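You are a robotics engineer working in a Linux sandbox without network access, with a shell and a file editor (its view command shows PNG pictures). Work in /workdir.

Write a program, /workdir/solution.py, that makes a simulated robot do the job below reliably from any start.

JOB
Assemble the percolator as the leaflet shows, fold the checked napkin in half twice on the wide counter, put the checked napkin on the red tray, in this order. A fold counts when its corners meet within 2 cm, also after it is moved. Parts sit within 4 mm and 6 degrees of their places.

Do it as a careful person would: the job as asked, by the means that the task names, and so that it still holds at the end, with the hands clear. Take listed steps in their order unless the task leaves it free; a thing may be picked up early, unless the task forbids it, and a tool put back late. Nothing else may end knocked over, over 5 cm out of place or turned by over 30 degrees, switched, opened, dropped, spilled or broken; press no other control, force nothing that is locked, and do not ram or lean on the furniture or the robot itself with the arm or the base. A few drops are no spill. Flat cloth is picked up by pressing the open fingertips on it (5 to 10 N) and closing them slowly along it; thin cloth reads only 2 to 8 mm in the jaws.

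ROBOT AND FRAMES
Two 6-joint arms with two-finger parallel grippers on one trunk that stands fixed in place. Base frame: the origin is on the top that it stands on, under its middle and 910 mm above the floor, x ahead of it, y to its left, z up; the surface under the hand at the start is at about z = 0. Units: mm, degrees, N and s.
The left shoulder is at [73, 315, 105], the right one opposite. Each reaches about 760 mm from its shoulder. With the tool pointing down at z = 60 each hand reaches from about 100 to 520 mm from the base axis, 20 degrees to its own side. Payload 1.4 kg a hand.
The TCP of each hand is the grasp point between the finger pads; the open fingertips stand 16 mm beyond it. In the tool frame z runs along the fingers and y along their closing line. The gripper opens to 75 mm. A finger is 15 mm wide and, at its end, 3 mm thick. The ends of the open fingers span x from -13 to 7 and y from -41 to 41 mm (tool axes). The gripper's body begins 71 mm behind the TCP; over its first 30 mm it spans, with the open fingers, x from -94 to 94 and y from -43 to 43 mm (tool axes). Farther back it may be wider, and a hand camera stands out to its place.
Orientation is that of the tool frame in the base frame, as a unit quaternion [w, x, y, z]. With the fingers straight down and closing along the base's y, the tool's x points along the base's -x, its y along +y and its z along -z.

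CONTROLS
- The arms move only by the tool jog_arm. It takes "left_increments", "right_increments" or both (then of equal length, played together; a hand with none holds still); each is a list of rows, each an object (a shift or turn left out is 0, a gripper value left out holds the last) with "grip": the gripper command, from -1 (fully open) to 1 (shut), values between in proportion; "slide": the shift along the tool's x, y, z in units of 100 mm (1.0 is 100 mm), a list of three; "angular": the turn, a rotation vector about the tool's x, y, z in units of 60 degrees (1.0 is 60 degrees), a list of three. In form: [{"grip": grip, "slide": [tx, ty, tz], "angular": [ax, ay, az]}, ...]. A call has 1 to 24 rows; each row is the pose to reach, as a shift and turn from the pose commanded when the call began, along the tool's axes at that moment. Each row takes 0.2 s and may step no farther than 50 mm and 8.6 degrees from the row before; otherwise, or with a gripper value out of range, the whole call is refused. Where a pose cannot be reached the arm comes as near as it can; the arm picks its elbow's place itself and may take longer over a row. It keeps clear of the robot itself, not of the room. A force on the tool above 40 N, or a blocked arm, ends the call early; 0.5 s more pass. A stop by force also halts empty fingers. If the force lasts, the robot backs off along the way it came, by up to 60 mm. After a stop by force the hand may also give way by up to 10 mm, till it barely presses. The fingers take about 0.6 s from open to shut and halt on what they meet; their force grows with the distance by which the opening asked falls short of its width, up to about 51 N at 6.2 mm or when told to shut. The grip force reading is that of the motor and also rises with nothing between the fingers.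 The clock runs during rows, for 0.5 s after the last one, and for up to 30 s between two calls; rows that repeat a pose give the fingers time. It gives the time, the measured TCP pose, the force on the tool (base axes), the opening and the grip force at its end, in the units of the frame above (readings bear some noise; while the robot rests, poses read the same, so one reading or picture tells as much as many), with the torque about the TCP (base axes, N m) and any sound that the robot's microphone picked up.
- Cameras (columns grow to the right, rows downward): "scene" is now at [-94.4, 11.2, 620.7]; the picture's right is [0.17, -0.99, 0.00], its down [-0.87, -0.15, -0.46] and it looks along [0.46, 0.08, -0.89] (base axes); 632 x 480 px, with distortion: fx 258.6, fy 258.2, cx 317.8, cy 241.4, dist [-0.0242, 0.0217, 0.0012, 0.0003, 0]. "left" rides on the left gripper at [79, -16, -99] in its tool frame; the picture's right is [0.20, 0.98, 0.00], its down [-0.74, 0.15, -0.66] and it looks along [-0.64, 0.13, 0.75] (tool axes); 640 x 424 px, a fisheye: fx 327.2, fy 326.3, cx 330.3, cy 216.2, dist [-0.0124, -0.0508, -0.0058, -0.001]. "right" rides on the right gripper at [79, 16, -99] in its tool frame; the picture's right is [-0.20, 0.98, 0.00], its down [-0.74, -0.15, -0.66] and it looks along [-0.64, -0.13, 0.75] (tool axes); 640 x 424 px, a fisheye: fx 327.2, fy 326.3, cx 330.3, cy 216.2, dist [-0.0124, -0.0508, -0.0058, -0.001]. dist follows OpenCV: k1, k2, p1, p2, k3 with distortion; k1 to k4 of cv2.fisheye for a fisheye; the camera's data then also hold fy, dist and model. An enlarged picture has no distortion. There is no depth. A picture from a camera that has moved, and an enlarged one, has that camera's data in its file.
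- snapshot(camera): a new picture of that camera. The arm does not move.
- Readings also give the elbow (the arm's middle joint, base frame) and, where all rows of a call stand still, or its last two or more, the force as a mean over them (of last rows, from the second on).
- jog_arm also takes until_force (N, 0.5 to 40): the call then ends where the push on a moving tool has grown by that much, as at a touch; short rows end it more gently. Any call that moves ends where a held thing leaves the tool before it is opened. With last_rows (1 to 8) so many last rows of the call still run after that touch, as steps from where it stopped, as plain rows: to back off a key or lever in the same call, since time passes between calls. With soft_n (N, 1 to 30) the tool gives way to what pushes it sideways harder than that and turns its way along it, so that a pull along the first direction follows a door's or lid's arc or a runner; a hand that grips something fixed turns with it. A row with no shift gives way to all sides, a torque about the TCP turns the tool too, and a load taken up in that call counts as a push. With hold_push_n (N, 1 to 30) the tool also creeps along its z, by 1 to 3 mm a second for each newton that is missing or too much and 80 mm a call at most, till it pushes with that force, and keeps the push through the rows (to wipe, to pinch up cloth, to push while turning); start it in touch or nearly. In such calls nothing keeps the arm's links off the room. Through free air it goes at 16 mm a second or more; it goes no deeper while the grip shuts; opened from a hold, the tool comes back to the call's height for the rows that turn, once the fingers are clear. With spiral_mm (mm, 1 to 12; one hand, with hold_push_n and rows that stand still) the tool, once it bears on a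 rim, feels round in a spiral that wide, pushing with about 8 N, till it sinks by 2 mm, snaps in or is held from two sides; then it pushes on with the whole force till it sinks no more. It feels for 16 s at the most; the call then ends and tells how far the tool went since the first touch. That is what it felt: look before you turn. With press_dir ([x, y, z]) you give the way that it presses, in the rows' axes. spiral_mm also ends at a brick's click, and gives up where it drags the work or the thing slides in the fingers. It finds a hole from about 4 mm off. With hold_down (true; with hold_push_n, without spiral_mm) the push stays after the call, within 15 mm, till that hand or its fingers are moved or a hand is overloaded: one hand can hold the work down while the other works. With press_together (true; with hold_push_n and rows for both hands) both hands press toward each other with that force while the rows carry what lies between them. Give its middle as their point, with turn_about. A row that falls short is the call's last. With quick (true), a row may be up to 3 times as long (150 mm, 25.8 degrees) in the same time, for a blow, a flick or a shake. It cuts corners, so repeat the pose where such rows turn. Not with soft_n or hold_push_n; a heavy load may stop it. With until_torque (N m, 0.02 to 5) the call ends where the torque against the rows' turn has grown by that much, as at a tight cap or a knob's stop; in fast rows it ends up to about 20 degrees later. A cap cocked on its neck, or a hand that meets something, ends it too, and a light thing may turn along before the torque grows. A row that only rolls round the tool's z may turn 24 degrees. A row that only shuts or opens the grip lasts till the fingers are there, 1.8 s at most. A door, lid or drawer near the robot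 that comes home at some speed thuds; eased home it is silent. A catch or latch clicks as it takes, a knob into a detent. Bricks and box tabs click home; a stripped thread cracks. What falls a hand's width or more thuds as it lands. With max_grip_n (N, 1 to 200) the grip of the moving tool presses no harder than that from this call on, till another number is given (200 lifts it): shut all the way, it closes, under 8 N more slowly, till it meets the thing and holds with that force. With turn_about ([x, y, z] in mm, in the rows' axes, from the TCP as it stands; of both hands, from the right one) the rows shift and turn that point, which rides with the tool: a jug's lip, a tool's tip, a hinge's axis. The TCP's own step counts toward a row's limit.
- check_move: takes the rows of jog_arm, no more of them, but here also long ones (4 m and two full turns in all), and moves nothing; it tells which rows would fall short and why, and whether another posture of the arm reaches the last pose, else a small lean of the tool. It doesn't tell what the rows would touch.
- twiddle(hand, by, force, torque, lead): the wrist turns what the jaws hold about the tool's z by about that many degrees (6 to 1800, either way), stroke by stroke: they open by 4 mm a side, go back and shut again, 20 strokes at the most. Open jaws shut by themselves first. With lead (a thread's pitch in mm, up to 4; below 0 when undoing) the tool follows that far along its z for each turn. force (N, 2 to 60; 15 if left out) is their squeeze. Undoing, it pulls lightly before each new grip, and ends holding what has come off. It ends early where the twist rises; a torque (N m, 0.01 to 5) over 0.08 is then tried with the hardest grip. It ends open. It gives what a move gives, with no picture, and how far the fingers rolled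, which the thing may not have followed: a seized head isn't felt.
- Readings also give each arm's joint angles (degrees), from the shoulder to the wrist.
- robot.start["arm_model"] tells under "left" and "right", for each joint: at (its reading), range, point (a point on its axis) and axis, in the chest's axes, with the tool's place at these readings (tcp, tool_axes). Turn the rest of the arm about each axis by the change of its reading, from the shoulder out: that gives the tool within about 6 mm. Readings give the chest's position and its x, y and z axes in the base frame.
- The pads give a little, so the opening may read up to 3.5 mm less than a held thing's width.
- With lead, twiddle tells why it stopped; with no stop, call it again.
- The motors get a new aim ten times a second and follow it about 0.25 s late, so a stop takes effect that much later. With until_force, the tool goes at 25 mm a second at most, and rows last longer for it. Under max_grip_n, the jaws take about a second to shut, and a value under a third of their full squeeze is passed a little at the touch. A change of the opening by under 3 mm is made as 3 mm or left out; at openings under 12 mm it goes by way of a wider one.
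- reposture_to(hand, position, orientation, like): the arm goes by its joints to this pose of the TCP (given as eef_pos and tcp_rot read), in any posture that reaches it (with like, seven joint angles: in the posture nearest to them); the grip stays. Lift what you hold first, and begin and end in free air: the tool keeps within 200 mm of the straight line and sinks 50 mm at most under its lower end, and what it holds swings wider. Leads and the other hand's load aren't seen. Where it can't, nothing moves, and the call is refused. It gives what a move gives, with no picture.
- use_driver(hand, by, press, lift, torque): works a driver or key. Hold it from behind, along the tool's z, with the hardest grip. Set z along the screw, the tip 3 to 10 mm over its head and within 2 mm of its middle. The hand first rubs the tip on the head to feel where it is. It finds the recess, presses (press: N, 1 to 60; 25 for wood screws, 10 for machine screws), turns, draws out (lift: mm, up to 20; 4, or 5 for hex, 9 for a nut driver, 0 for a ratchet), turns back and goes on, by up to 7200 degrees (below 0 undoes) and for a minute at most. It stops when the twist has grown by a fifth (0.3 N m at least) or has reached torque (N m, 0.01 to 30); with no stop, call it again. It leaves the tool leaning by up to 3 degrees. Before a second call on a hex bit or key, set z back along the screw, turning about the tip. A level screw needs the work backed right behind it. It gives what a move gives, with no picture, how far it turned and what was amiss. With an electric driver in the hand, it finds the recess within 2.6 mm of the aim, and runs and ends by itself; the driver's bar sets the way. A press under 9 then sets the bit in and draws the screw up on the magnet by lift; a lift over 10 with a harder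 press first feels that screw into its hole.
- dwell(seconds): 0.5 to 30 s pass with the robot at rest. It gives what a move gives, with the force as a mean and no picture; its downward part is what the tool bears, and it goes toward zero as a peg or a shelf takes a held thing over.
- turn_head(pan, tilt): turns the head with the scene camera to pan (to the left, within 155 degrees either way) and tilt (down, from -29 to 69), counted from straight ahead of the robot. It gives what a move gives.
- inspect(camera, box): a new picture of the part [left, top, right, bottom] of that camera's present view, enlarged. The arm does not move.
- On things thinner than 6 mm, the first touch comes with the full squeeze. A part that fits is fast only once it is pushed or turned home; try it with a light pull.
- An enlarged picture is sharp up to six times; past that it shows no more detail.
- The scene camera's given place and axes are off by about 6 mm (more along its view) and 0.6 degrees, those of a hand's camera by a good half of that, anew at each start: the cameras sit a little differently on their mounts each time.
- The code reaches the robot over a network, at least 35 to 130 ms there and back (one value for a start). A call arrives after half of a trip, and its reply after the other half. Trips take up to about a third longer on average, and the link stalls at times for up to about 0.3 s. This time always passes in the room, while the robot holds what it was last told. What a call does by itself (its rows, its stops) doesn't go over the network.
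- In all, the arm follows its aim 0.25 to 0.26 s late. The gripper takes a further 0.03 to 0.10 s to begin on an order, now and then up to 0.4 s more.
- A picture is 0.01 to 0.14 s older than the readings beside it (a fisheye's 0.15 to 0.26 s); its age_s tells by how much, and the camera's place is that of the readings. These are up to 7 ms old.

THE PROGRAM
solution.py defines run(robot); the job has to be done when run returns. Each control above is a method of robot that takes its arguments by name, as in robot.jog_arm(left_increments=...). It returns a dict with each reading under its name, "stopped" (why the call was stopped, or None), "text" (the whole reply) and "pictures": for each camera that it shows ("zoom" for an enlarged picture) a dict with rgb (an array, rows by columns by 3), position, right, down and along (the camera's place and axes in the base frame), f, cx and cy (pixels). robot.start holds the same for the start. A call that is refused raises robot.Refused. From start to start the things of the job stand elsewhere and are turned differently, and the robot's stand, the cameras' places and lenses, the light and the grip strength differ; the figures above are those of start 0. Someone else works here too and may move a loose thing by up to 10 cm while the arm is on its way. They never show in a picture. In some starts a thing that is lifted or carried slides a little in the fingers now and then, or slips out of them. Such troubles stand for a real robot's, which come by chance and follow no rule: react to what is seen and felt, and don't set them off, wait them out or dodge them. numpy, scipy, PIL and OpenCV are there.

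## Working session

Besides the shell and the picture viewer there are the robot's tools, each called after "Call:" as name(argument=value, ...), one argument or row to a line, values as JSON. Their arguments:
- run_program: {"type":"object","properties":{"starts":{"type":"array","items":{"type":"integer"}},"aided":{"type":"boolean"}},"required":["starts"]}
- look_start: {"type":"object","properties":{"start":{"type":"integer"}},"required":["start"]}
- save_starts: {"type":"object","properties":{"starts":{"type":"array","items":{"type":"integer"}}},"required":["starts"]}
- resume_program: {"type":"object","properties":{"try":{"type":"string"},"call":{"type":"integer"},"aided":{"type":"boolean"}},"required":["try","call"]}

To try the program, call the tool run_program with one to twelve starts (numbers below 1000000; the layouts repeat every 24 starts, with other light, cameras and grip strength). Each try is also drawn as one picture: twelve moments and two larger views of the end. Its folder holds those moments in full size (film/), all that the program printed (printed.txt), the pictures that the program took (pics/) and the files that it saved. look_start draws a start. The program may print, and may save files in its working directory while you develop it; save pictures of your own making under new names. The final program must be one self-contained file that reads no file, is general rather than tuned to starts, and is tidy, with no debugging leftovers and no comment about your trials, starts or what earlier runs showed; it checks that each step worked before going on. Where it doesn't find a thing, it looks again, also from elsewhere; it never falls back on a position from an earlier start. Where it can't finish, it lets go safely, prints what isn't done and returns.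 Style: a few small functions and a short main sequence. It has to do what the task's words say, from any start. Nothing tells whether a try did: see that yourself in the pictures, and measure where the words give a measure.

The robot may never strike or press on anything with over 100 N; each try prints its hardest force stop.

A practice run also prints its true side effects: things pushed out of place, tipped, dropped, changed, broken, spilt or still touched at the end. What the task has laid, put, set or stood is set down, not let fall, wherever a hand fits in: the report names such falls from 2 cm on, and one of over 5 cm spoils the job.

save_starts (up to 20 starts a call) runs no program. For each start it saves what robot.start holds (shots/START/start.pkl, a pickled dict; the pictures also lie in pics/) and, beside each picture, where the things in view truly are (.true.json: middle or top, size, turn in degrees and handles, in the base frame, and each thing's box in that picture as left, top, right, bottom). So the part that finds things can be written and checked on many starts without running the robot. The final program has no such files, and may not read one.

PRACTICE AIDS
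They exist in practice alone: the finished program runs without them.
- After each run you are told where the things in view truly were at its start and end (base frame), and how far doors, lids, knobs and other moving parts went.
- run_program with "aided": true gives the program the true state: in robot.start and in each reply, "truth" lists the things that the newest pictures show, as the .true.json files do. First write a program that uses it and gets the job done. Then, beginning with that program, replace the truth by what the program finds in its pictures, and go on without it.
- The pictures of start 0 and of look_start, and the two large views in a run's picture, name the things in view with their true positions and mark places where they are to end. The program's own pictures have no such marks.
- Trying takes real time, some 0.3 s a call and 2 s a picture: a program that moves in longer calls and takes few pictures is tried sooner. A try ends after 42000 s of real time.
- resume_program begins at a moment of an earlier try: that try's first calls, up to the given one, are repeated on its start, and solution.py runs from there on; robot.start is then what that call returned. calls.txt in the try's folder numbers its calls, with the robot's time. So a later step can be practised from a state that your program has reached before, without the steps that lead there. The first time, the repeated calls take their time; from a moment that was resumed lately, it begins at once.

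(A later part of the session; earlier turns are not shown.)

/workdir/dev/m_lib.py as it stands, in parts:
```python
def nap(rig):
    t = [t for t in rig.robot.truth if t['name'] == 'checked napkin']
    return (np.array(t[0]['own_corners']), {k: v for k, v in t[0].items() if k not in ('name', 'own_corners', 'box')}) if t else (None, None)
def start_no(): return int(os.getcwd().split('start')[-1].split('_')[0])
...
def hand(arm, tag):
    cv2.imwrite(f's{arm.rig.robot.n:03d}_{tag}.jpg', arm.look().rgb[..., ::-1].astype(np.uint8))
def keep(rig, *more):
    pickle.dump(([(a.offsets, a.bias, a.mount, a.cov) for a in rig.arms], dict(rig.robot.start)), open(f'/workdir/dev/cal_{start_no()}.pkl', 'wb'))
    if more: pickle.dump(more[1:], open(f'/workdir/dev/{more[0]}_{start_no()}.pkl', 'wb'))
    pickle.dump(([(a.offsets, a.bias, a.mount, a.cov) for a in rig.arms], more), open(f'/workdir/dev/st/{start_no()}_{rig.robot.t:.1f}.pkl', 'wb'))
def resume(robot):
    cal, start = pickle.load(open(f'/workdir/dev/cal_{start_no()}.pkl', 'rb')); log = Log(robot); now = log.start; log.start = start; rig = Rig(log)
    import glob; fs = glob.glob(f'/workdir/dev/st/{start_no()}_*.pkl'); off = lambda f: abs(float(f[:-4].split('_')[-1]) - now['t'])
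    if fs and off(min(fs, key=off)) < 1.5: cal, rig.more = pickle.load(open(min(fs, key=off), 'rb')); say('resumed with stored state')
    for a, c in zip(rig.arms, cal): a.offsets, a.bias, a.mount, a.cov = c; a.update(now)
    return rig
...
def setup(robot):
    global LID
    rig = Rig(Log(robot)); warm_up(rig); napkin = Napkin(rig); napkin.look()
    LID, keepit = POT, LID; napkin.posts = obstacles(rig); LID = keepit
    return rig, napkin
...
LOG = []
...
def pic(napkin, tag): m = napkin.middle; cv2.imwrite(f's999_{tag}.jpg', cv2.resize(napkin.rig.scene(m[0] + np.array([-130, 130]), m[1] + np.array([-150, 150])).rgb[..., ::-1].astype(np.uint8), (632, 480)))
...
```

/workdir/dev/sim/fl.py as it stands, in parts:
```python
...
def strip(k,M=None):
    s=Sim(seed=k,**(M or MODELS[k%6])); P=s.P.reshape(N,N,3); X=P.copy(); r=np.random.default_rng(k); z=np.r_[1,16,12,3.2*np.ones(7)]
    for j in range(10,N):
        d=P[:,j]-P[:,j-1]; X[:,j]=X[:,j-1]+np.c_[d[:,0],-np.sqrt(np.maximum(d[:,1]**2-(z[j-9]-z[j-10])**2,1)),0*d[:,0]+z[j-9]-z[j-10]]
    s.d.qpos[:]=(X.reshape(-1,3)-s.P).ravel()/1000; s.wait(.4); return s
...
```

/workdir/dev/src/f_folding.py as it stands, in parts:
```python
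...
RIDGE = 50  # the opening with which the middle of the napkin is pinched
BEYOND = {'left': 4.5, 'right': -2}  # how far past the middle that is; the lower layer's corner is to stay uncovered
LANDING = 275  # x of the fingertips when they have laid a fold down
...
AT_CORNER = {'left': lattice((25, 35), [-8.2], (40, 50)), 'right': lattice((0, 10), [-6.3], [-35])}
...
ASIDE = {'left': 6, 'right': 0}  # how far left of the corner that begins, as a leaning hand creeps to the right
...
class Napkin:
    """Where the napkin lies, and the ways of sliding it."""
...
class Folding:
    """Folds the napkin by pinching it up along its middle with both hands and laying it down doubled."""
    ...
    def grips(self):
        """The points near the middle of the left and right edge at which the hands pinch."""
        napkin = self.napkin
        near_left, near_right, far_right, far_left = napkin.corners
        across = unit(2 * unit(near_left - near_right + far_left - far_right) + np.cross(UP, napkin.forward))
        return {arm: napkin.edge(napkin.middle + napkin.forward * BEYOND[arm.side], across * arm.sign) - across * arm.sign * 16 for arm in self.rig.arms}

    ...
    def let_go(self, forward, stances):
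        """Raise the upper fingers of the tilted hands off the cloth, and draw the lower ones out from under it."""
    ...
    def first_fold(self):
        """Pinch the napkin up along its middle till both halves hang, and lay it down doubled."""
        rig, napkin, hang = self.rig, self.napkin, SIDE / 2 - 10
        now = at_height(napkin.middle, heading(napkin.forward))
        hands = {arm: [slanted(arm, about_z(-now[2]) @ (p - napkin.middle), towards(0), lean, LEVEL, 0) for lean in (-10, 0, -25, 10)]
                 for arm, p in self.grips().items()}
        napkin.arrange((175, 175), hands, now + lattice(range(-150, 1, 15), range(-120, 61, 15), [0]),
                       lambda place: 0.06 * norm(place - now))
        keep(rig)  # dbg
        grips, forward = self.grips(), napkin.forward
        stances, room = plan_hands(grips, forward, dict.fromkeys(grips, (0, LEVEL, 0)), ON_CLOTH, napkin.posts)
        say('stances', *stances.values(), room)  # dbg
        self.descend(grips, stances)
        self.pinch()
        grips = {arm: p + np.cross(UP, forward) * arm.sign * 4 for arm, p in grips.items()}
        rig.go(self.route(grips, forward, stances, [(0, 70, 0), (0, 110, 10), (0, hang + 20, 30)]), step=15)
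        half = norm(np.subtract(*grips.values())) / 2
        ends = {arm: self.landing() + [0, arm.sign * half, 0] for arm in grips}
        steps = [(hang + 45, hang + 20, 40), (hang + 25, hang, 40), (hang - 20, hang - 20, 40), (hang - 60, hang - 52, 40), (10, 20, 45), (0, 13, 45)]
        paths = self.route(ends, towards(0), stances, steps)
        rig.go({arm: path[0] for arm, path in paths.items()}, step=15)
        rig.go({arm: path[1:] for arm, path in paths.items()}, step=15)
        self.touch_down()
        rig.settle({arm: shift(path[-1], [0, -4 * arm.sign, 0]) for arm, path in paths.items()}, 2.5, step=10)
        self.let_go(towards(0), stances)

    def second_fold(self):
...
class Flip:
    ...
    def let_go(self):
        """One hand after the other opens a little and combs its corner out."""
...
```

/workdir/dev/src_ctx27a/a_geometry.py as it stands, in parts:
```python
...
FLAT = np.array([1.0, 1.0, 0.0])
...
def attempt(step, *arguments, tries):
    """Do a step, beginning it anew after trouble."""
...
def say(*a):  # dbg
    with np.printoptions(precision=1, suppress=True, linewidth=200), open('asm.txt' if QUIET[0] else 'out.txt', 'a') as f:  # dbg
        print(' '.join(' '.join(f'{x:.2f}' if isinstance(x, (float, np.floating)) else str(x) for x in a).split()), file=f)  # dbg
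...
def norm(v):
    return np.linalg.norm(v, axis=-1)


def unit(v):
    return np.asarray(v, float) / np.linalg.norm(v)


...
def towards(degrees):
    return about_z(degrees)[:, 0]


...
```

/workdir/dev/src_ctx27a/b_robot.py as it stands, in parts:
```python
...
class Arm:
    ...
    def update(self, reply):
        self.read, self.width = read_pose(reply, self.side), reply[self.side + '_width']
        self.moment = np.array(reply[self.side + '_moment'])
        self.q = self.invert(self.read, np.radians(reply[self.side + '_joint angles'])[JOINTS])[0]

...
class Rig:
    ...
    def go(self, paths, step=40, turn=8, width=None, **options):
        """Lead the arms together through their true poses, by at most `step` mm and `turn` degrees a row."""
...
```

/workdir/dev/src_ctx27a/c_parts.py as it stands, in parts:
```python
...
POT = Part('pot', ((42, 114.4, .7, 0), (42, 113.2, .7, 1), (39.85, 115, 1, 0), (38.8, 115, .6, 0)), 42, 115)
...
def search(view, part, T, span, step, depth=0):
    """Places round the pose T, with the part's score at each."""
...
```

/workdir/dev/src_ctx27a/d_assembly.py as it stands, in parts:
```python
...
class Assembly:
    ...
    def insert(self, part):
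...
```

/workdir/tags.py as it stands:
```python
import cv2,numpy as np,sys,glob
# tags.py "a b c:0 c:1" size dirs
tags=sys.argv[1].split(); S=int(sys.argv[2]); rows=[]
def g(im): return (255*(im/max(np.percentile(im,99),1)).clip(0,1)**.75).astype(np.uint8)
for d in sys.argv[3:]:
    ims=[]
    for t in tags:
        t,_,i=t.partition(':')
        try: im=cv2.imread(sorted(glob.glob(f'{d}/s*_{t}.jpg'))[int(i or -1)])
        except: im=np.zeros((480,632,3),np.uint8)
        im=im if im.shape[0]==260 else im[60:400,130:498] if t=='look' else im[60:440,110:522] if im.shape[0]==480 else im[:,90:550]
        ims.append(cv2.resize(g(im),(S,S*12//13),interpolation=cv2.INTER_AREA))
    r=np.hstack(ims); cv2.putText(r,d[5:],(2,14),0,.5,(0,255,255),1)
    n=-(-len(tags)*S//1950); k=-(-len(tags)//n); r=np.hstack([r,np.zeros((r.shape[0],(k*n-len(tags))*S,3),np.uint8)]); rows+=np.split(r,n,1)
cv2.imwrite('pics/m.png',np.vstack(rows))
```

View /workdir/pics/m.png

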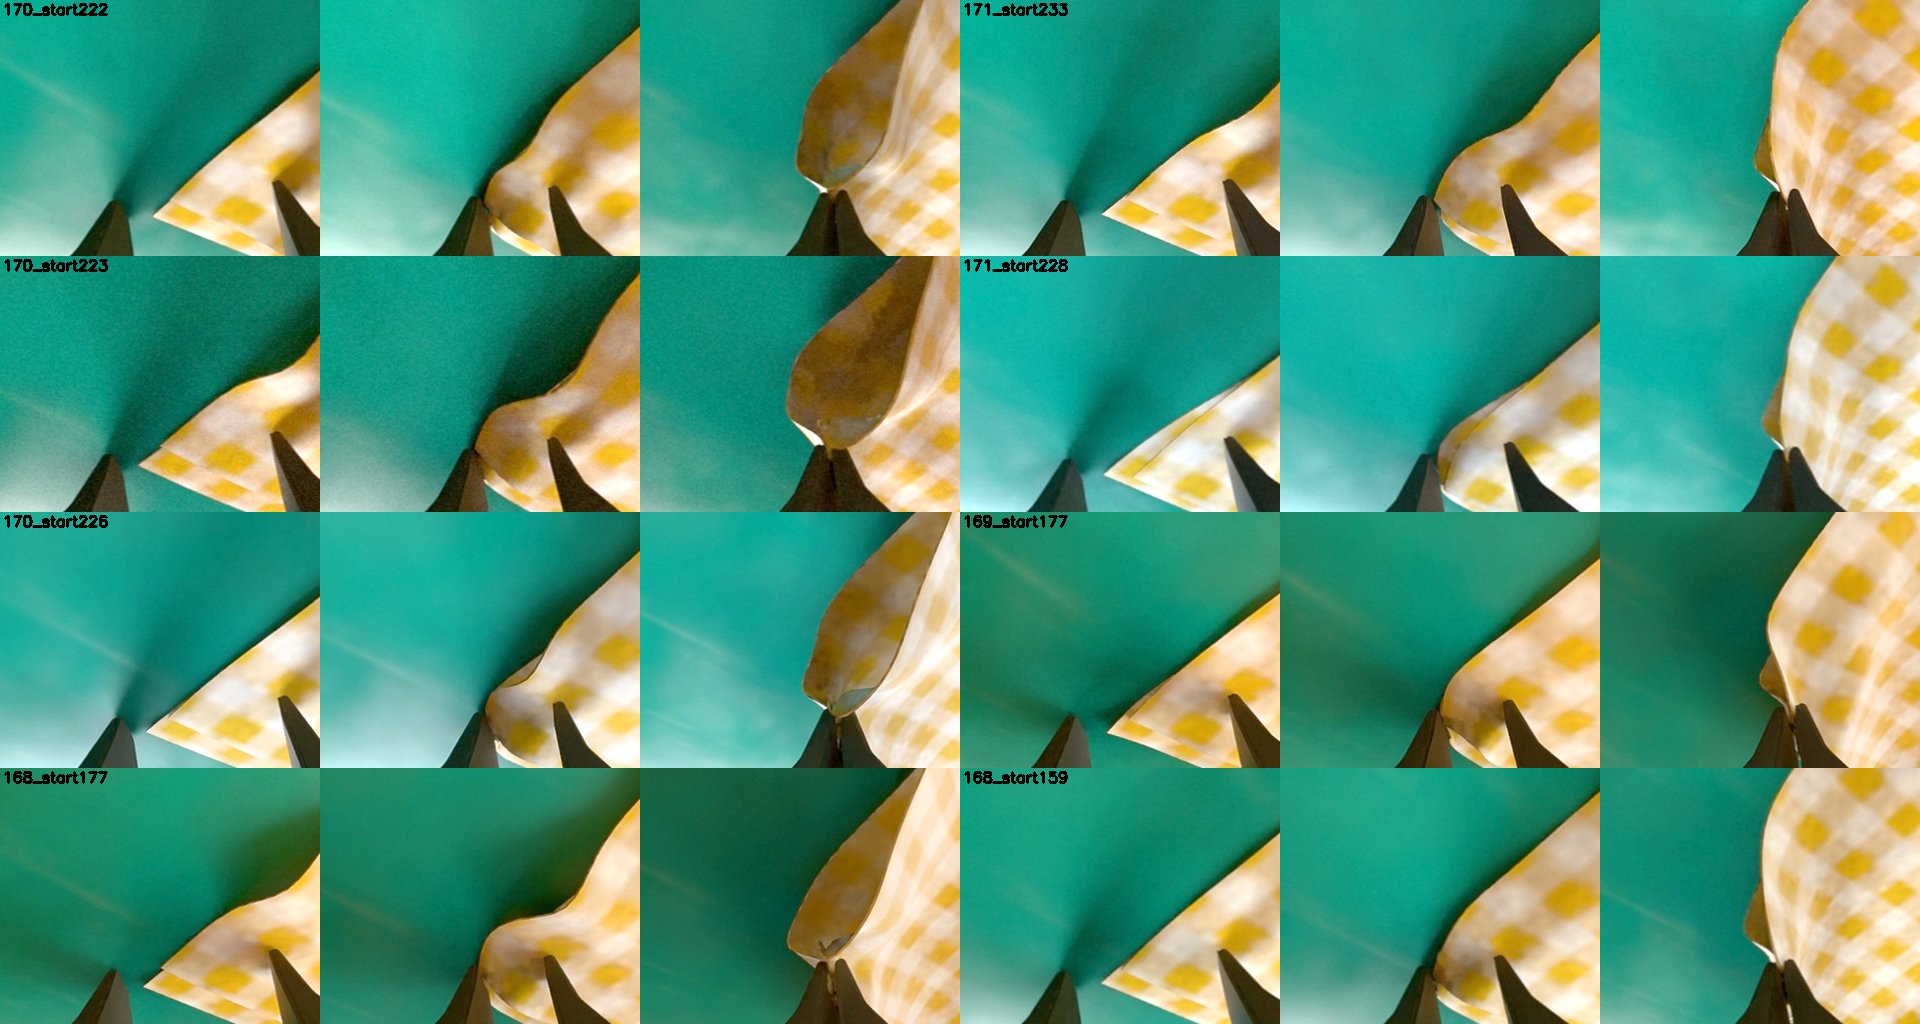

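```bash
cd /workdir && cat > gaps.py <<'E'
import sys,re,ast,numpy as np
for l in sys.stdin:
    l=l.strip()
    if not l: continue
    n,m,c=l.split(' ',2); m=np.array(ast.literal_eval(m),float); C=np.array(ast.literal_eval(c),float); D=np.linalg.norm(C[:,None]-C,axis=-1); D2=np.linalg.norm((C[:,None]-C)[...,:2],axis=-1)
    N=C[[1,2]].mean(0); d=complex(*(N[:2]-m)); d/=abs(d); h=d*np.exp(-1j*np.pi/4)
    f=lambda p:(lambda z:f'({z.real:.0f},{-z.imag:.0f},{p[2]-5:.0f})')(complex(*(p-N)[:2])/h)
    print(n,'3D %.1f 2D %.1f'%(D.max(),D2.max()),'D0',f(C[0]),'D3',f(C[3]),'N1',f(C[1]))
E
cat > ends.txt <<'E'
240 311,360 [[279,250,5],[265,254,5],[263,261,6],[261,267,7]]
241 306,309 [[370,218,17],[357,215,5],[356,210,6],[359,216,16]]
242 318,290 [[268,184,11],[280,202,5],[269,202,6],[249,193,18]]
243 326,415 [[282,314,13],[282,311,5],[271,317,6],[273,324,16]]
244 329,383 [[288,281,21],[284,297,5],[277,294,5],[273,299,24]]
245 311,384 [[216,324,13],[232,317,5],[225,327,5],[221,319,14]]
246 346,385 [[284,294,11],[315,288,5],[302,289,5],[271,295,17]]
247 337,320 [[436,267,5],[428,260,5],[425,255,5],[427,249,6]]
248 299,289 [[379,221,10],[389,221,5],[385,216,5],[381,212,6]]
251 329,381 [[370,279,14],[374,276,5],[369,275,7],[357,283,16]]
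E
python3 gaps.py < ends.txt; cat rel.py | head -20; python3 rel.py runs/171_* | cut -c1-220; cat dev/m_k40.py
```

```text
240 3D 24.8 2D 24.8 D0 (-11,-12,0) D3 (-0,10,2) N1 (0,-4,0)
241 3D 19.5 2D 16.1 D0 (-9,-11,12) D3 (-4,-1,11) N1 (-3,0,0)
242 3D 34.8 2D 32.3 D0 (12,-15,6) D3 (27,-0,13) N1 (-5,-2,0)
243 3D 19.3 2D 15.8 D0 (-5,-2,8) D3 (0,11,11) N1 (-4,-5,0)
244 3D 23.6 2D 23.4 D0 (-3,-16,16) D3 (6,5,19) N1 (-4,0,0)
245 3D 19.2 2D 17.5 D0 (13,0,8) D3 (7,-4,9) N1 (-4,-4,0)
246 3D 46.1 2D 44.6 D0 (20,15,6) D3 (32,21,12) N1 (-6,-3,0)
247 3D 20.1 2D 20.1 D0 (-8,-11,0) D3 (8,1,1) N1 (-2,-2,0)
248 3D 12.1 2D 12.0 D0 (-3,8,5) D3 (6,7,1) N1 (-2,-2,0)
251 3D 21.4 2D 18.4 D0 (-3,3,9) D3 (-1,16,11) N1 (-1,-2,0)
import sys,re,ast,numpy as np
for d in sys.argv[1:]:
    try: L=open(d+'/out.txt').read().split('\n')
    except: continue
    i=[k for k,l in enumerate(L) if l.startswith('down')]
    if not i: continue
    i=i[-1]; C=np.array(ast.literal_eval(L[i].split()[1])); lay=L[i-1][4:]
    nx=[l for l in L[i:] if l.startswith('look')][0]
    m=re.search(r'(\[\[.*\]\])',nx)
    sr=([""]+[l for l in L if l.startswith("scrape r")])[-1].split()[3:5]; sl=([""]+[l for l in L if l.startswith("scrape l")])[-1].split()[3:5]
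    print(d[5:],'pre',str((C[:,:2]-C[3,:2])[:3].tolist()).replace(' ',''),'post',end=' ')
    if m:
        P=np.array(ast.literal_eval(m.group(1)))
        if len(P)==4: P=P[[0,3,1,2]]*[-1,1]; print(str((P-P[3])[:3].tolist()).replace(' ',''),end=' ')
    print(*sr,'|',*sl,'|',lay[-60:])
171_start228 pre [[-21,16],[-16,12],[-4,-3]] post [[-5,4],[5,2],[-4,-2]] 1.80 55 | 1.80 27 | -0@266:244,32 +2@270:155,12 +2@262:26,14=4,0
171_start229 pre [[-30,13],[-32,9],[-11,-7]] post [[-14,16],[-11,26],[-11,-5]] 2.20 44 | 1.70 27 | +2@269:247,40 +2@269:159,25 +2@251:32,17=10,-1
171_start230 pre [[-29,5],[-26,3],[-3,-2]] post [[-12,9],[-2,9],[-6,-2]] 2.20 53 | 1.50 36 | -4@276:234,36 -5@272:164,25 -5@258:28,17=-1,16
171_start231 pre [[-13,11],[-15,8],[-8,1]] post [[-1,10],[-2,5],[-9,0]] 1.90 55 | 1.90 40 | -2@274:229,16 +1@277:158,4 +1@277:16,20=-5,-3
171_start232 pre [[-17,13],[-18,10],[-7,-3]] post [[-1,-1],[-1,-1],[-7,-3]] 2.20 46 | 1.90 37 | -5@271:234,37 -2@276:155,15 -2@269:20,14=-1,-12
171_start233 pre [[-20,15],[-23,8],[-11,-6]] post [[-6,3],[-8,2],[-10,-5]] 2.30 55 | 1.80 35 | +3@276:239,37 +2@274:162,25 +2@258:24,15=12,18
171_start234 pre [[-13,10],[-15,8],[-9,-3]] post [[-2,-2],[-1,-3],[-9,-3]] 2.60 50 | 2.10 47 | +4@283:239,28 +6@286:159,13 +6@286:15,17=-6,-15
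171_start235 pre [[-24,3],[-27,5],[-7,-5]] post [[-14,-1],[-17,-2],[-9,-5]] 2.70 51 | 1.70 41 | -1@282:226,0 -0@283:158,-5 -0@273:22,18=4,-0
171_start236 pre [[-12,20],[-8,16],[-4,-4]] post [[0,13],[8,7],[-4,-4]] 1.90 54 | 1.90 40 | -1@275:235,21 -1@275:158,12 -1@267:19,-5=3,-22
171_start237 pre [[-15,4],[-18,-6],[-9,1]] post [[3,-19],[-3,-22],[-8,1]] 2.10 46 | 1.90 42 | 57,38 -2@295:14,17=-18,-27 -5@301:151,46 -5@296:24,17=-9,-24
171_start238 pre [[-15,19],[-18,13],[-7,-5]] post [[-4,3],[-1,5],[-7,-5]] 1.70 53 | 2.00 43 | +6@268:242,28 +9@273:155,11 +9@265:25,9=2,-20
171_start239 pre [[-17,10],[-18,11],[-7,-4]] post [[-4,10],[-4,7],[-8,-5]] 2.20 45 | 1.80 41 | -3@282:227,12 -1@285:156,0 -1@283:22,18=2,-6


def run(robot):
    global LID
    if robot.start['t'] > 1: rig = resume(robot); napkin = Napkin(rig)
    else: rig, napkin = setup(robot)
    LID = POT
    rig.on_cloth = True; F = Folding(napkin)
    try:
        attempt(F.fold, 1, tries=3); attempt(F.fold, 2, tries=1); pic(napkin, 'z')
        keep(rig)
    except Trouble as t: say('FAILED', t)
```

```bash
cd /workdir && cat > ends.py <<'E'
import sys,re,ast,numpy as np
for d in sys.argv[1:]:
    L=[l for l in open(d+'/out.txt') if l.startswith('look')]; out=[]
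    for l in L:
        m=re.search(r'(\[\[.*\]\])',l)
        if not m: continue
        C=np.array(ast.literal_eval(m[1]),float)
        if len(C)==2: pre=f'a{-C[1,0]:.0f} b{C[1,1]:.0f}'; continue
        N=C[[1,2]].mean(0); e=complex(*N); e/=abs(e); h=e*np.exp(-1j*np.pi/4)
        f=lambda p:(lambda z:f'{z.real:.0f},{-z.imag:.0f}')(complex(*(p-N))/h)
        t=f'{f(C[0])} {f(C[3])}'
        if not out or out[-1]!=t: out.append(t)
    print(d[14:],pre,' | '.join(out[:1]+out[1:][-2:]))
E
python3 ends.py runs/170_* runs/171_*
```

```text
216 a10 b0 -7,7 -10,9 | -9,11 -9,9 | -9,10 -10,8
217 a12 b-7 -15,9 -5,11 | -15,8 -6,12 | -13,10 -9,13
218 a6 b6 -7,-1 0,8 | -9,1 -2,8 | -8,2 -0,8
219 a11 b3 -3,3 -2,3 | -5,0 -3,8 | -2,-1 -4,6
220 a8 b3 -3,18 -15,1 | -4,13 -11,1 | -3,12 -10,1
221 a12 b-3 -14,15 -18,17 | -22,24 -20,17 | -22,25 -20,18
222 a10 b-1 -16,17 -20,19 | -19,20 -26,26 | -19,20 -27,25
223 a11 b-1 -20,14 -24,30 | -24,5 -21,40 | -21,1 -21,40
224 a27 b-8 -15,6 -9,19 | -19,10 -10,18 | -12,6 -2,8
225 a9 b3 -4,5 -0,-1 | -11,7 -3,7 | -10,7 -4,6
226 a10 b0 -16,15 -21,22 | -15,13 -27,28 | -13,13 -29,30
227 a7 b4 -3,2 -2,5 | -4,-0 -1,5 | -4,1 -0,4
228 a6 b8 -6,-1 -1,8 | -7,6 1,0 | -5,4 2,1
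229 a8 b-1 -16,12 -18,23 | -8,-9 -1,19 | -5,-13 -2,20
230 a7 b8 -12,6 -3,10 | -14,3 1,9 | -14,3 2,9
231 a11 b1 -8,7 -4,4 | -8,7 -4,5 | -11,9 -11,12
232 a7 b4 -2,2 -2,2 | -3,4 -4,4 | -9,3 -1,7
233 a12 b-1 -3,5 -5,3 | -4,5 -5,4 | -4,4 -5,3
234 a10 b1 -2,2 -2,3 | -2,8 -5,1 | -4,9 -7,1
235 a9 b2 -6,7 -9,8 | -5,8 -7,4 | -10,11 -10,8
236 a6 b4 -14,7 -5,12 | -9,5 -8,11 | -4,1 -5,8
237 a11 b-1 -17,12 -13,18 | -18,13 -15,20 | -11,10 -12,12
238 a8 b2 -5,3 -5,7 | -1,2 -3,3 | -1,2 -4,4
239 a6 b4 -9,9 -7,7 | -11,15 -10,6 | -10,16 -11,6
```

```bash
cd /workdir && for r in 170_start224 167_start167 169_start145 170_start217 170_start216 170_start225 170_start226 171_start228 171_start230; do echo $r $(grep -h "^stances\|^pinch" runs/$r/out.txt | tr -s ' ' | tr '\n' ' '); grep -h "^gath l" runs/$r/out.txt; done; python3 tags.py "u:0 u:2 u:3 u:4 u:5 e" 320 runs/170_start224 runs/167_start167 runs/170_start216 runs/171_start228
```

```text
170_start224 stances [ 0. -1. 0.] [ 0. -1. 0.] 16.58 pinch 2.30 2.10
gath l e4.9 t-1.2 -0,-0,0/-1 5,-1,-6/-1 9,-0,-11/-2 24,-0,-11/-5 29,-0,-18/-5 asym 2
167_start167 stances [20. -1. 0.] [-15. -1. 0.] 17.01 pinch 2.40 2.40
gath l e1.8 t-1.1 1,5,-1/-8 9,9,-1/-15 17,12,0/-18 26,12,1/-17 3,-10,-17/15 asym 2
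169_start145 stances [10. -1. 0.] [-15. -1. 0.] 9.46 pinch 1.80 2.00
gath l e-1.3 t-1.1 -1,0,0/-5 6,1,-1/-11 12,2,-6/-16 22,2,-20/-16 18,-1,-26/-5 asym -3
170_start217 stances [ 0. -1. 0.] [-5. -1. 0.] -199 pinch 0.00 2.40 stances [10. -1. 0.] [ 0. -1. 0.] 17.83 pinch 2.00 2.20
gath l e-16.5 t0.4 -2,0,-1/3 -3,-1,2/3 -4,-1,2/2 -4,0,1/1 -3,-4,2/5 asym 40
gath l e0.8 t-0.4 0,1,0/-0 5,1,-6/-1 11,2,-10/-3 24,3,-19/-5 21,-4,-28/8 asym -1
170_start216 stances [10. -1. 0.] [-20. -1. 0.] 21.71 pinch 2.20 1.80
gath l e0.8 t-0.7 1,1,1/-7 8,4,1/-10 15,6,-3/-13 28,6,-13/-13 23,-0,-23/-2 asym -2
170_start225 stances [-5. -1. 0.] [ 0. -1. 0.] 21.61 pinch 2.40 2.40
gath l e-0.8 t-1.1 -1,1,0/-0 5,2,-7/-1 12,2,-12/-2 23,3,-21/-2 33,3,-26/0 asym 2
170_start226 stances [ 0. -1. 0.] [-10. -1. 0.] 19.46 pinch 2.40 2.40
gath l e2.6 t-1.1 1,0,0/-1 7,1,-4/-1 16,4,-9/-3 30,4,-17/-3 39,5,-24/-2 asym 1
171_start228 stances [ 0. -1. 0.] [ 0. -1. 0.] 22.32 pinch 2.20 1.80
gath l e4.1 t-0.8 -1,-0,0/-1 6,2,-5/-2 15,4,-8/-4 27,3,-13/-4 34,6,-13/-6 asym 0
171_start230 stances [ 5. -1. 0.] [ 0. -1. 0.] 29.67 pinch 2.00 2.00
gath l e4.7 t-0.8 -1,0,0/-0 4,2,-5/-1 10,2,-10/-1 27,2,-16/-3 33,3,-21/-1 asym -4
```

View /workdir/pics/m.png

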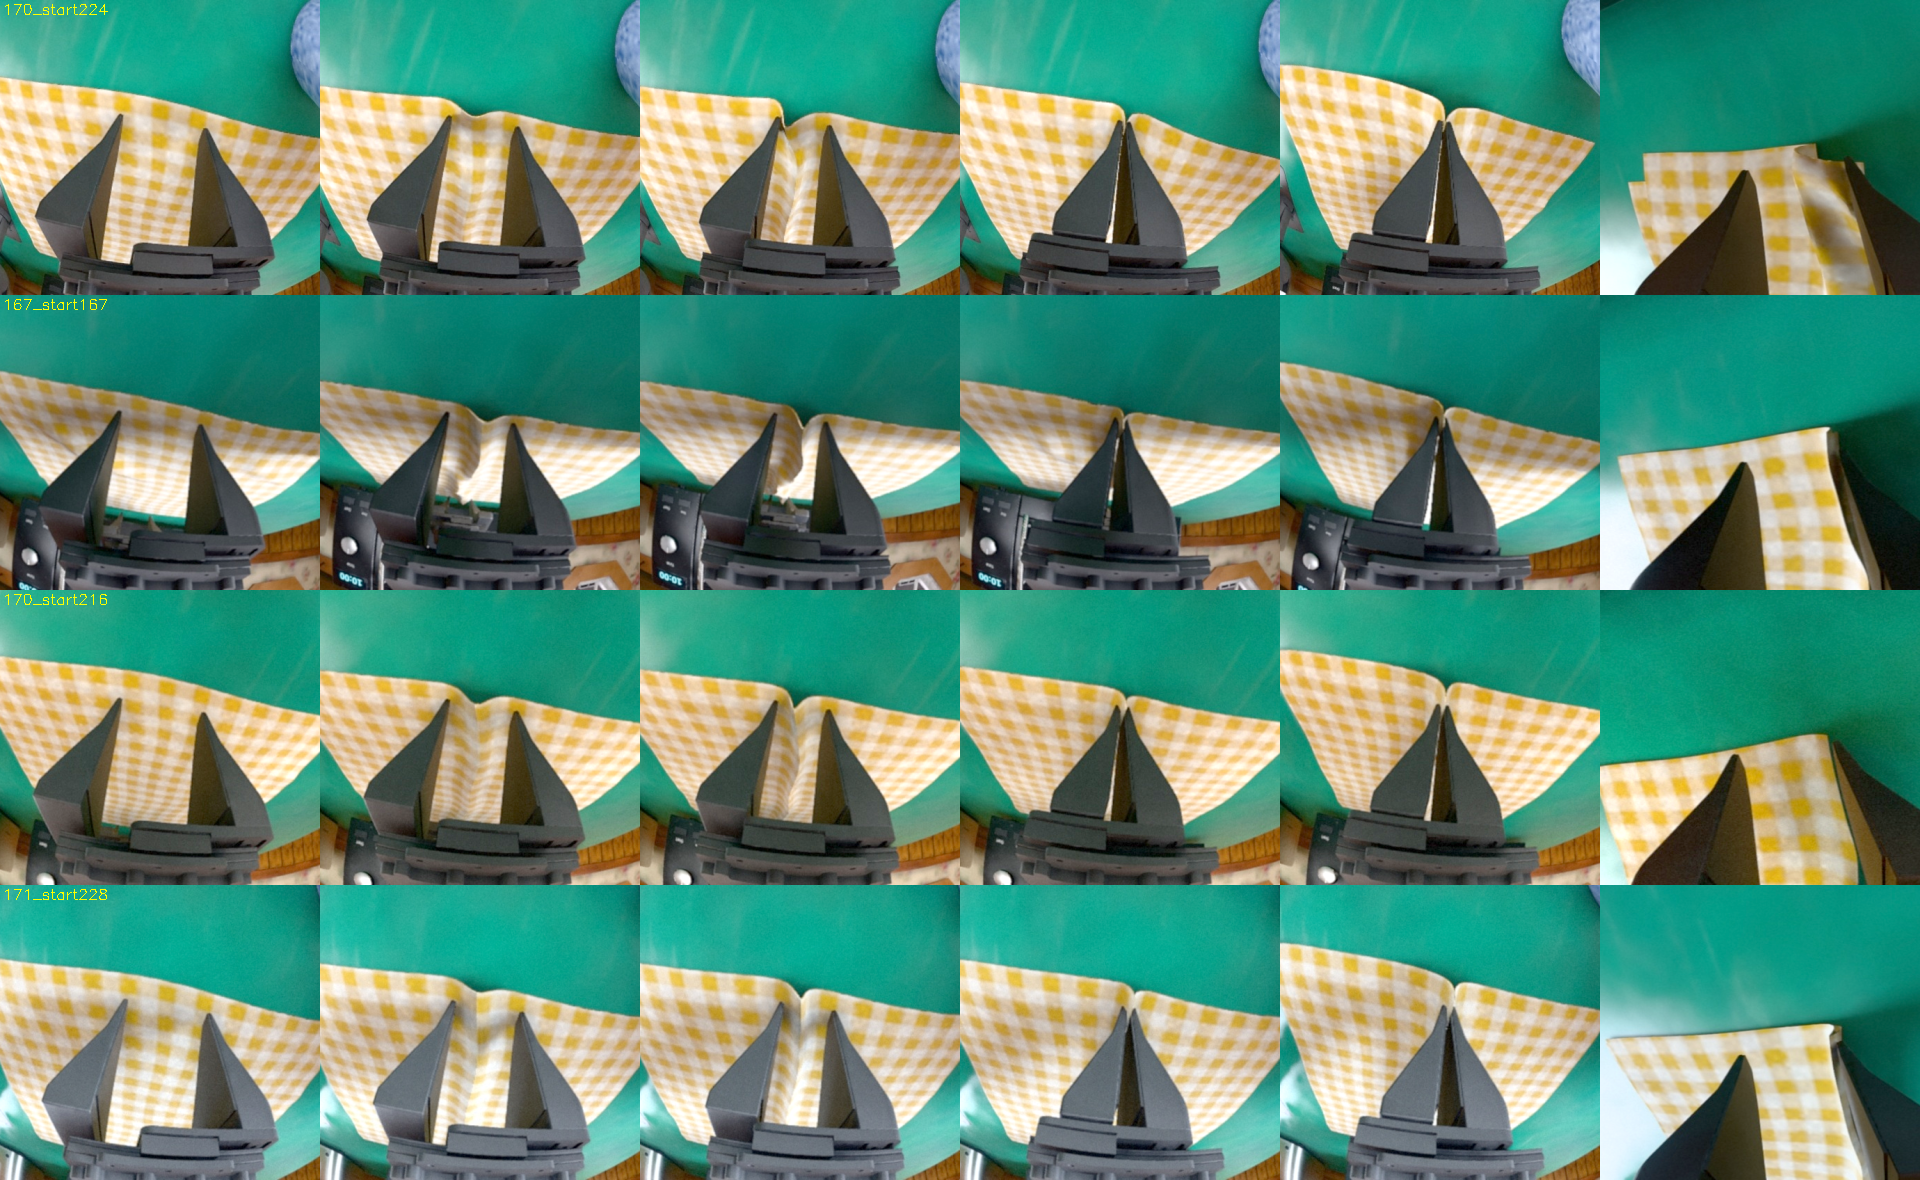

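```bash
cd /workdir && python3 - <<'E'
import sys; sys.path.insert(0,'dev'); from ed import sub
sub('f_folding.py', "BEYOND = {'left': 4.5, 'right': -2}", "BEYOND = {'left': 2, 'right': -1}",
"""        half = norm(np.subtract(*grips.values())) / 2
""","""        half = norm(np.subtract(*grips.values())) / 2
        hang_log(rig, 'h')  # dbg
""",
"""        rig.go({arm: path[1:] for arm, path in paths.items()}, step=15)
""","""        hang_log(rig, 'i')  # dbg
        rig.go({arm: path[1:] for arm, path in paths.items()}, step=15)
        hang_log(rig, 'j')  # dbg
""",
"""        self.let_go(towards(0), stances)
""","""        hang_log(rig, 'k'); say('hang', *LOG); LOG.clear()  # dbg
        self.let_go(towards(0), stances)
""")
E
cat >> dev/m_lib.py <<'E'
def hang_log(rig, tag):
    hand(rig.left, tag); C = nap(rig)[0]
    if C is None: return
    l = unit((rig.left.tip - rig.right.tip) * FLAT)
    LOG.append(f'{tag}{norm(rig.left.tip - rig.right.tip):.0f}:' + ','.join(f'{(C[i] - a.tip) @ l:.0f}' for i, a in ((0, rig.left), (3, rig.left), (1, rig.right), (2, rig.right))))
E
cat > dev/m_k41.py <<'E'


def run(robot):
    global LID
    n = start_no()
    BEYOND.update({'left': 4.5, 'right': -2} if n in (240, 249, 250) else {'left': 0, 'right': 0})
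    ASIDE['right'] = (-5, -2)[n % 2]; AT_CORNER['right'][:, 2] = (-35, -26)[n % 2]
    if robot.start['t'] > 1: rig = resume(robot); napkin = Napkin(rig)
    else: rig, napkin = setup(robot)
    LID = POT
    rig.on_cloth = True; F = Folding(napkin)
    try:
        attempt(F.fold, 1, tries=3); attempt(F.fold, 2, tries=1); pic(napkin, 'z')
        keep(rig)
    except Trouble as t: say('FAILED', t)
E
python3 dev/build.py dev/m_k41.py
```

```text
1841 lines
```

Call:
run_program(
  starts=[240,249,250,242,246,244,222,241,223,229,237,221],
  aided=true,
)

```text
start 240: the program ran to its end; ended at 331 s after 257 calls; force stops 0; side effects: none; picture: runs/173_start240/film.png
truly, at the start (base frame, mm): percolator middle [365.0, 108.0, 58.0], turned 176.0 degrees; pump stem middle [224.0, 380.0, 56.0], turned 122.0 degrees; coil spring middle [305.0, 354.0, 12.0], turned 122.0 degrees; coffee strainer middle [285.0, 269.0, 22.0], turned 122.0 degrees; spreader disc middle [397.0, 338.0, 10.0], turned 122.0 degrees; percolator lid middle [326.0, 440.0, 24.0], turned 122.0 degrees; checked napkin middle [422.0, -206.0, 0.0], its own corners [[238.0, -36.0, 1.0], [255.0, -379.0, 1.0], [597.0, -368.0, 1.0], [579.0, -26.0, 1.0]], 100% lying open; wide counter top [400.0, 70.0, 0.0], turned -90.0 degrees; red tray top [307.0, 360.0, 4.0], turned 122.0 degrees; red tray middle [307.0, 360.0, 6.0], turned 122.0 degrees; microwave door middle [481.0, -493.0, 144.0], turned to 0.0 degrees (shut 0.0, open 100.0); microwave time dial middle [236.0, -468.0, 149.0], turned to 0.0 degrees (shut 0.0, open 330.0); microwave stop button middle [258.0, -477.0, 47.0], slid to -0.0 (shut 0.0, open 2.0); microwave start button middle [214.0, -477.0, 47.0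], slid to -0.0 (shut 0.0, open 2.0); orange t-shirt middle [195.0, 794.0, 2.0], its own corners (two of the hem, then the upper outer ends) [[362.0, 1025.0, 2.0], [29.0, 1025.0, 2.0], [-57.0, 679.0, 3.0], [447.0, 679.0, 3.0]], the middle of its top edge [195.0, 591.0, 2.0], 100% lying open; microwave turntable middle [472.0, -663.0, 49.0], turned to 0.0 degrees (shut 0.0, open 90.0)
truly, at the end (base frame, mm): percolator middle [365.0, 108.0, 58.0], turned 176.0 degrees; pump stem middle [224.0, 380.0, 56.0], turned 122.0 degrees; coil spring middle [305.0, 354.0, 12.0], turned 122.0 degrees; coffee strainer middle [285.0, 269.0, 22.0], turned 122.0 degrees; spreader disc middle [397.0, 338.0, 10.0], turned 122.0 degrees; percolator lid middle [326.0, 440.0, 24.0], turned 122.0 degrees; checked napkin middle [307.0, -174.0, 6.0], its own corners [[254.0, -263.0, 10.0], [258.0, -270.0, 1.0], [249.0, -271.0, 3.0], [259.0, -253.0, 7.0]], 26% lying open; wide counter top [400.0, 70.0, 0.0], turned -90.0 degrees; red tray top [307.0, 360.0, 4.0], turned 122.0 degrees; microwave time dial middle [236.0, -468.0, 149.0], turned to 0.0 degrees (shut 0.0, open 330.0); microwave door middle [481.0, -493.0, 144.0], turned to 0.0 degrees (shut 0.0, open 100.0); microwave stop button middle [258.0, -477.0, 47.0], slid to -0.0 (shut 0.0, open 2.0); red tray middle [307.0, 360.0, 6.0], turned 122.0 degrees; microwave start button middle [214.0, -477.0, 47.0], slid to -0.0 (shut 0.0, open 2.0); glass dish middle [425.0, -678.0, 296.0], turned 180.0 degrees
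truly, parts that move: microwave door turns from 0 (shut) to 100 (open) degrees: 0 at the start, 0 to 0 on the way, 0 at the end; microwave time dial turns from 0 (shut) to 330 (open) degrees: 0 at the start, 0 to 0 on the way, 0 at the end; microwave stop button slides from 0 (shut) to 2 (open) mm: -0 at the start, -0 to -0 on the way, -0 at the end; microwave start button slides from 0 (shut) to 2 (open) mm: -0 at the start, -0 to -0 on the way, -0 at the end; microwave turntable turns from 0 (shut) to 90 (open) degrees: 0 at the start, 0 to 0 on the way, 0 at the end; toaster cancel button slides from 0 (shut) to 2 (open) mm: -0 at the start, -0 to -0 on the way, -0 at the end; toaster browning dial turns from 0 (shut) to 250 (open) degrees: 100 at the start, 100 to 100 on the way, 100 at the end

start 249: the program ran to its end; ended at 330 s after 265 calls; force stops 0; side effects: none; picture: runs/173_start249/film.png
truly, at the start (base frame, mm): percolator middle [412.0, 113.0, 58.0], turned 174.0 degrees; pump stem middle [229.0, 399.0, 56.0], turned 104.0 degrees; coil spring middle [299.0, 351.0, 12.0], turned 104.0 degrees; coffee strainer middle [253.0, 276.0, 22.0], turned 104.0 degrees; spreader disc middle [381.0, 307.0, 10.0], turned 104.0 degrees; percolator lid middle [344.0, 426.0, 24.0], turned 104.0 degrees; checked napkin middle [390.0, -178.0, 0.0], its own corners [[193.0, -23.0, 1.0], [237.0, -364.0, 1.0], [577.0, -326.0, 1.0], [533.0, 14.0, 1.0]], 100% lying open; wide counter top [400.0, 70.0, 0.0], turned -90.0 degrees; red tray top [301.0, 355.0, 4.0], turned 104.0 degrees; microwave door middle [481.0, -493.0, 144.0], turned to 0.0 degrees (shut 0.0, open 100.0); red tray middle [301.0, 355.0, 6.0], turned 104.0 degrees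; microwave time dial middle [236.0, -468.0, 149.0], turned to 0.0 degrees (shut 0.0, open 330.0); microwave stop button middle [258.0, -477.0, 47.0], slid to -0.0 (shut 0.0, open 2.0); microwave start button middle [214.0, -477.0, 47.0], slid to -0.0 (shut 0.0, open 2.0); orange t-shirt middle [195.0, 794.0, 2.0], its own corners (two of the hem, then the upper outer ends) [[362.0, 1025.0, 2.0], [29.0, 1025.0, 2.0], [-57.0, 679.0, 3.0], [447.0, 679.0, 3.0]], the middle of its top edge [195.0, 591.0, 2.0], 100% lying open; microwave turntable middle [472.0, -663.0, 49.0], turned to 0.0 degrees (shut 0.0, open 90.0)
truly, at the end (base frame, mm): percolator middle [412.0, 113.0, 58.0], turned 174.0 degrees; pump stem middle [229.0, 399.0, 56.0], turned 104.0 degrees; coil spring middle [299.0, 351.0, 12.0], turned 104.0 degrees; coffee strainer middle [253.0, 276.0, 22.0], turned 104.0 degrees; spreader disc middle [381.0, 307.0, 10.0], turned 104.0 degrees; percolator lid middle [344.0, 426.0, 24.0], turned 104.0 degrees; checked napkin middle [321.0, -173.0, 4.0], its own corners [[260.0, -262.0, 3.0], [271.0, -270.0, 1.0], [259.0, -268.0, 1.0], [252.0, -266.0, 1.0]], 26% lying open; wide counter top [400.0, 70.0, 0.0], turned -90.0 degrees; red tray top [301.0, 355.0, 4.0], turned 104.0 degrees; microwave time dial middle [236.0, -468.0, 149.0], turned to 0.0 degrees (shut 0.0, open 330.0); microwave door middle [481.0, -493.0, 144.0], turned to -0.0 degrees (shut 0.0, open 100.0); red tray middle [301.0, 355.0, 6.0], turned 104.0 degrees; microwave stop button middle [258.0, -477.0, 47.0], slid to -0.0 (shut 0.0, open 2.0); microwave start button middle [214.0, -477.0, 47.0], slid to -0.0 (shut 0.0, open 2.0); glass dish middle [425.0, -678.0, 296.0], turned 180.0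 degrees
truly, parts that move: microwave door turns from 0 (shut) to 100 (open) degrees: 0 at the start, 0 to 0 on the way, -0 at the end; microwave time dial turns from 0 (shut) to 330 (open) degrees: 0 at the start, 0 to 0 on the way, 0 at the end; microwave stop button slides from 0 (shut) to 2 (open) mm: -0 at the start, -0 to -0 on the way, -0 at the end; microwave start button slides from 0 (shut) to 2 (open) mm: -0 at the start, -0 to -0 on the way, -0 at the end; microwave turntable turns from 0 (shut) to 90 (open) degrees: 0 at the start, 0 to 0 on the way, 0 at the end; toaster cancel button slides from 0 (shut) to 2 (open) mm: -0 at the start, -0 to -0 on the way, -0 at the end; toaster browning dial turns from 0 (shut) to 250 (open) degrees: 100 at the start, 100 to 100 on the way, 100 at the end

start 250: the program ran to its end; ended at 286 s after 223 calls; force stops 0; side effects: none; picture: runs/173_start250/film.png
truly, at the start (base frame, mm): percolator middle [355.0, 202.0, 58.0], turned 6.0 degrees; pump stem middle [195.0, 376.0, 56.0], turned 176.0 degrees; coil spring middle [263.0, 428.0, 12.0], turned 176.0 degrees; coffee strainer middle [320.0, 362.0, 22.0], turned 176.0 degrees; spreader disc middle [329.0, 494.0, 10.0], turned 176.0 degrees; percolator lid middle [205.0, 494.0, 24.0], turned 176.0 degrees; checked napkin middle [373.0, -142.0, 0.0], its own corners [[209.0, 47.0, 1.0], [188.0, -295.0, 1.0], [529.0, -323.0, 1.0], [550.0, 19.0, 1.0]], 100% lying open; wide counter top [400.0, 120.0, 0.0], turned -90.0 degrees; red tray top [259.0, 432.0, 4.0], turned 176.0 degrees; microwave door middle [481.0, -443.0, 144.0], turned to 0.0 degrees (shut 0.0, open 100.0); microwave stop button middle [258.0, -427.0,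 47.0], slid to -0.0 (shut 0.0, open 2.0); red tray middle [259.0, 432.0, 6.0], turned 176.0 degrees; microwave start button middle [214.0, -427.0, 47.0], slid to -0.0 (shut 0.0, open 2.0); orange t-shirt middle [195.0, 844.0, 2.0], its own corners (two of the hem, then the upper outer ends) [[362.0, 1075.0, 2.0], [29.0, 1075.0, 2.0], [-57.0, 729.0, 3.0], [447.0, 729.0, 3.0]], the middle of its top edge [195.0, 641.0, 2.0], 100% lying open; microwave turntable middle [472.0, -614.0, 49.0], turned to 0.0 degrees (shut 0.0, open 90.0); toaster cancel button middle [-10.0, -445.0, 38.0], slid to -0.0 (shut 0.0, open 2.0)
truly, at the end (base frame, mm): percolator middle [355.0, 202.0, 58.0], turned 6.0 degrees; pump stem middle [195.0, 376.0, 56.0], turned 176.0 degrees; coil spring middle [263.0, 428.0, 12.0], turned 176.0 degrees; coffee strainer middle [320.0, 362.0, 22.0], turned 176.0 degrees; spreader disc middle [329.0, 494.0, 10.0], turned 176.0 degrees; percolator lid middle [205.0, 494.0, 24.0], turned 176.0 degrees; checked napkin middle [340.0, -81.0, 7.0], its own corners [[272.0, -179.0, 2.0], [274.0, -187.0, 1.0], [279.0, -181.0, 2.0], [374.0, -105.0, 20.0]], 27% lying open; wide counter top [400.0, 120.0, 0.0], turned -90.0 degrees; red tray top [259.0, 432.0, 4.0], turned 176.0 degrees; microwave time dial middle [236.0, -418.0, 149.0], turned to 0.0 degrees (shut 0.0, open 330.0); microwave door middle [481.0, -443.0, 144.0], turned to 0.0 degrees (shut 0.0, open 100.0); glass dish middle [425.0, -628.0, 296.0], turned 180.0 degrees; microwave stop button middle [258.0, -427.0, 47.0], slid to -0.0 (shut 0.0, open 2.0); microwave start button middle [214.0, -427.0, 47.0], slid to -0.0 (shut 0.0, open 2.0); red tray middle [259.0, 432.0, 6.0], turned 176.0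 degrees; percolator leaflet middle [606.0, 335.0, 133.0], turned -104.0 degrees
truly, parts that move: microwave door turns from 0 (shut) to 100 (open) degrees: 0 at the start, 0 to 0 on the way, 0 at the end; microwave stop button slides from 0 (shut) to 2 (open) mm: -0 at the start, -0 to -0 on the way, -0 at the end; microwave start button slides from 0 (shut) to 2 (open) mm: -0 at the start, -0 to -0 on the way, -0 at the end; microwave turntable turns from 0 (shut) to 90 (open) degrees: 0 at the start, 0 to 0 on the way, 0 at the end; toaster cancel button slides from 0 (shut) to 2 (open) mm: -0 at the start, -0 to -0 on the way, -0 at the end; microwave time dial turns from 0 (shut) to 330 (open) degrees: 0 at the start, 0 to 0 on the way, 0 at the end; peninsula top drawer slides from 0 (shut) to 382 (open) mm: 0 at the start, 0 to 0 on the way, 0 at the end; toaster browning dial turns from 0 (shut) to 250 (open) degrees: 100 at the start, 100 to 100 on the way, 100 at the end

start 242: the program ran to its end; ended at 316 s after 255 calls; force stops 0; side effects: none; picture: runs/173_start242/film.png
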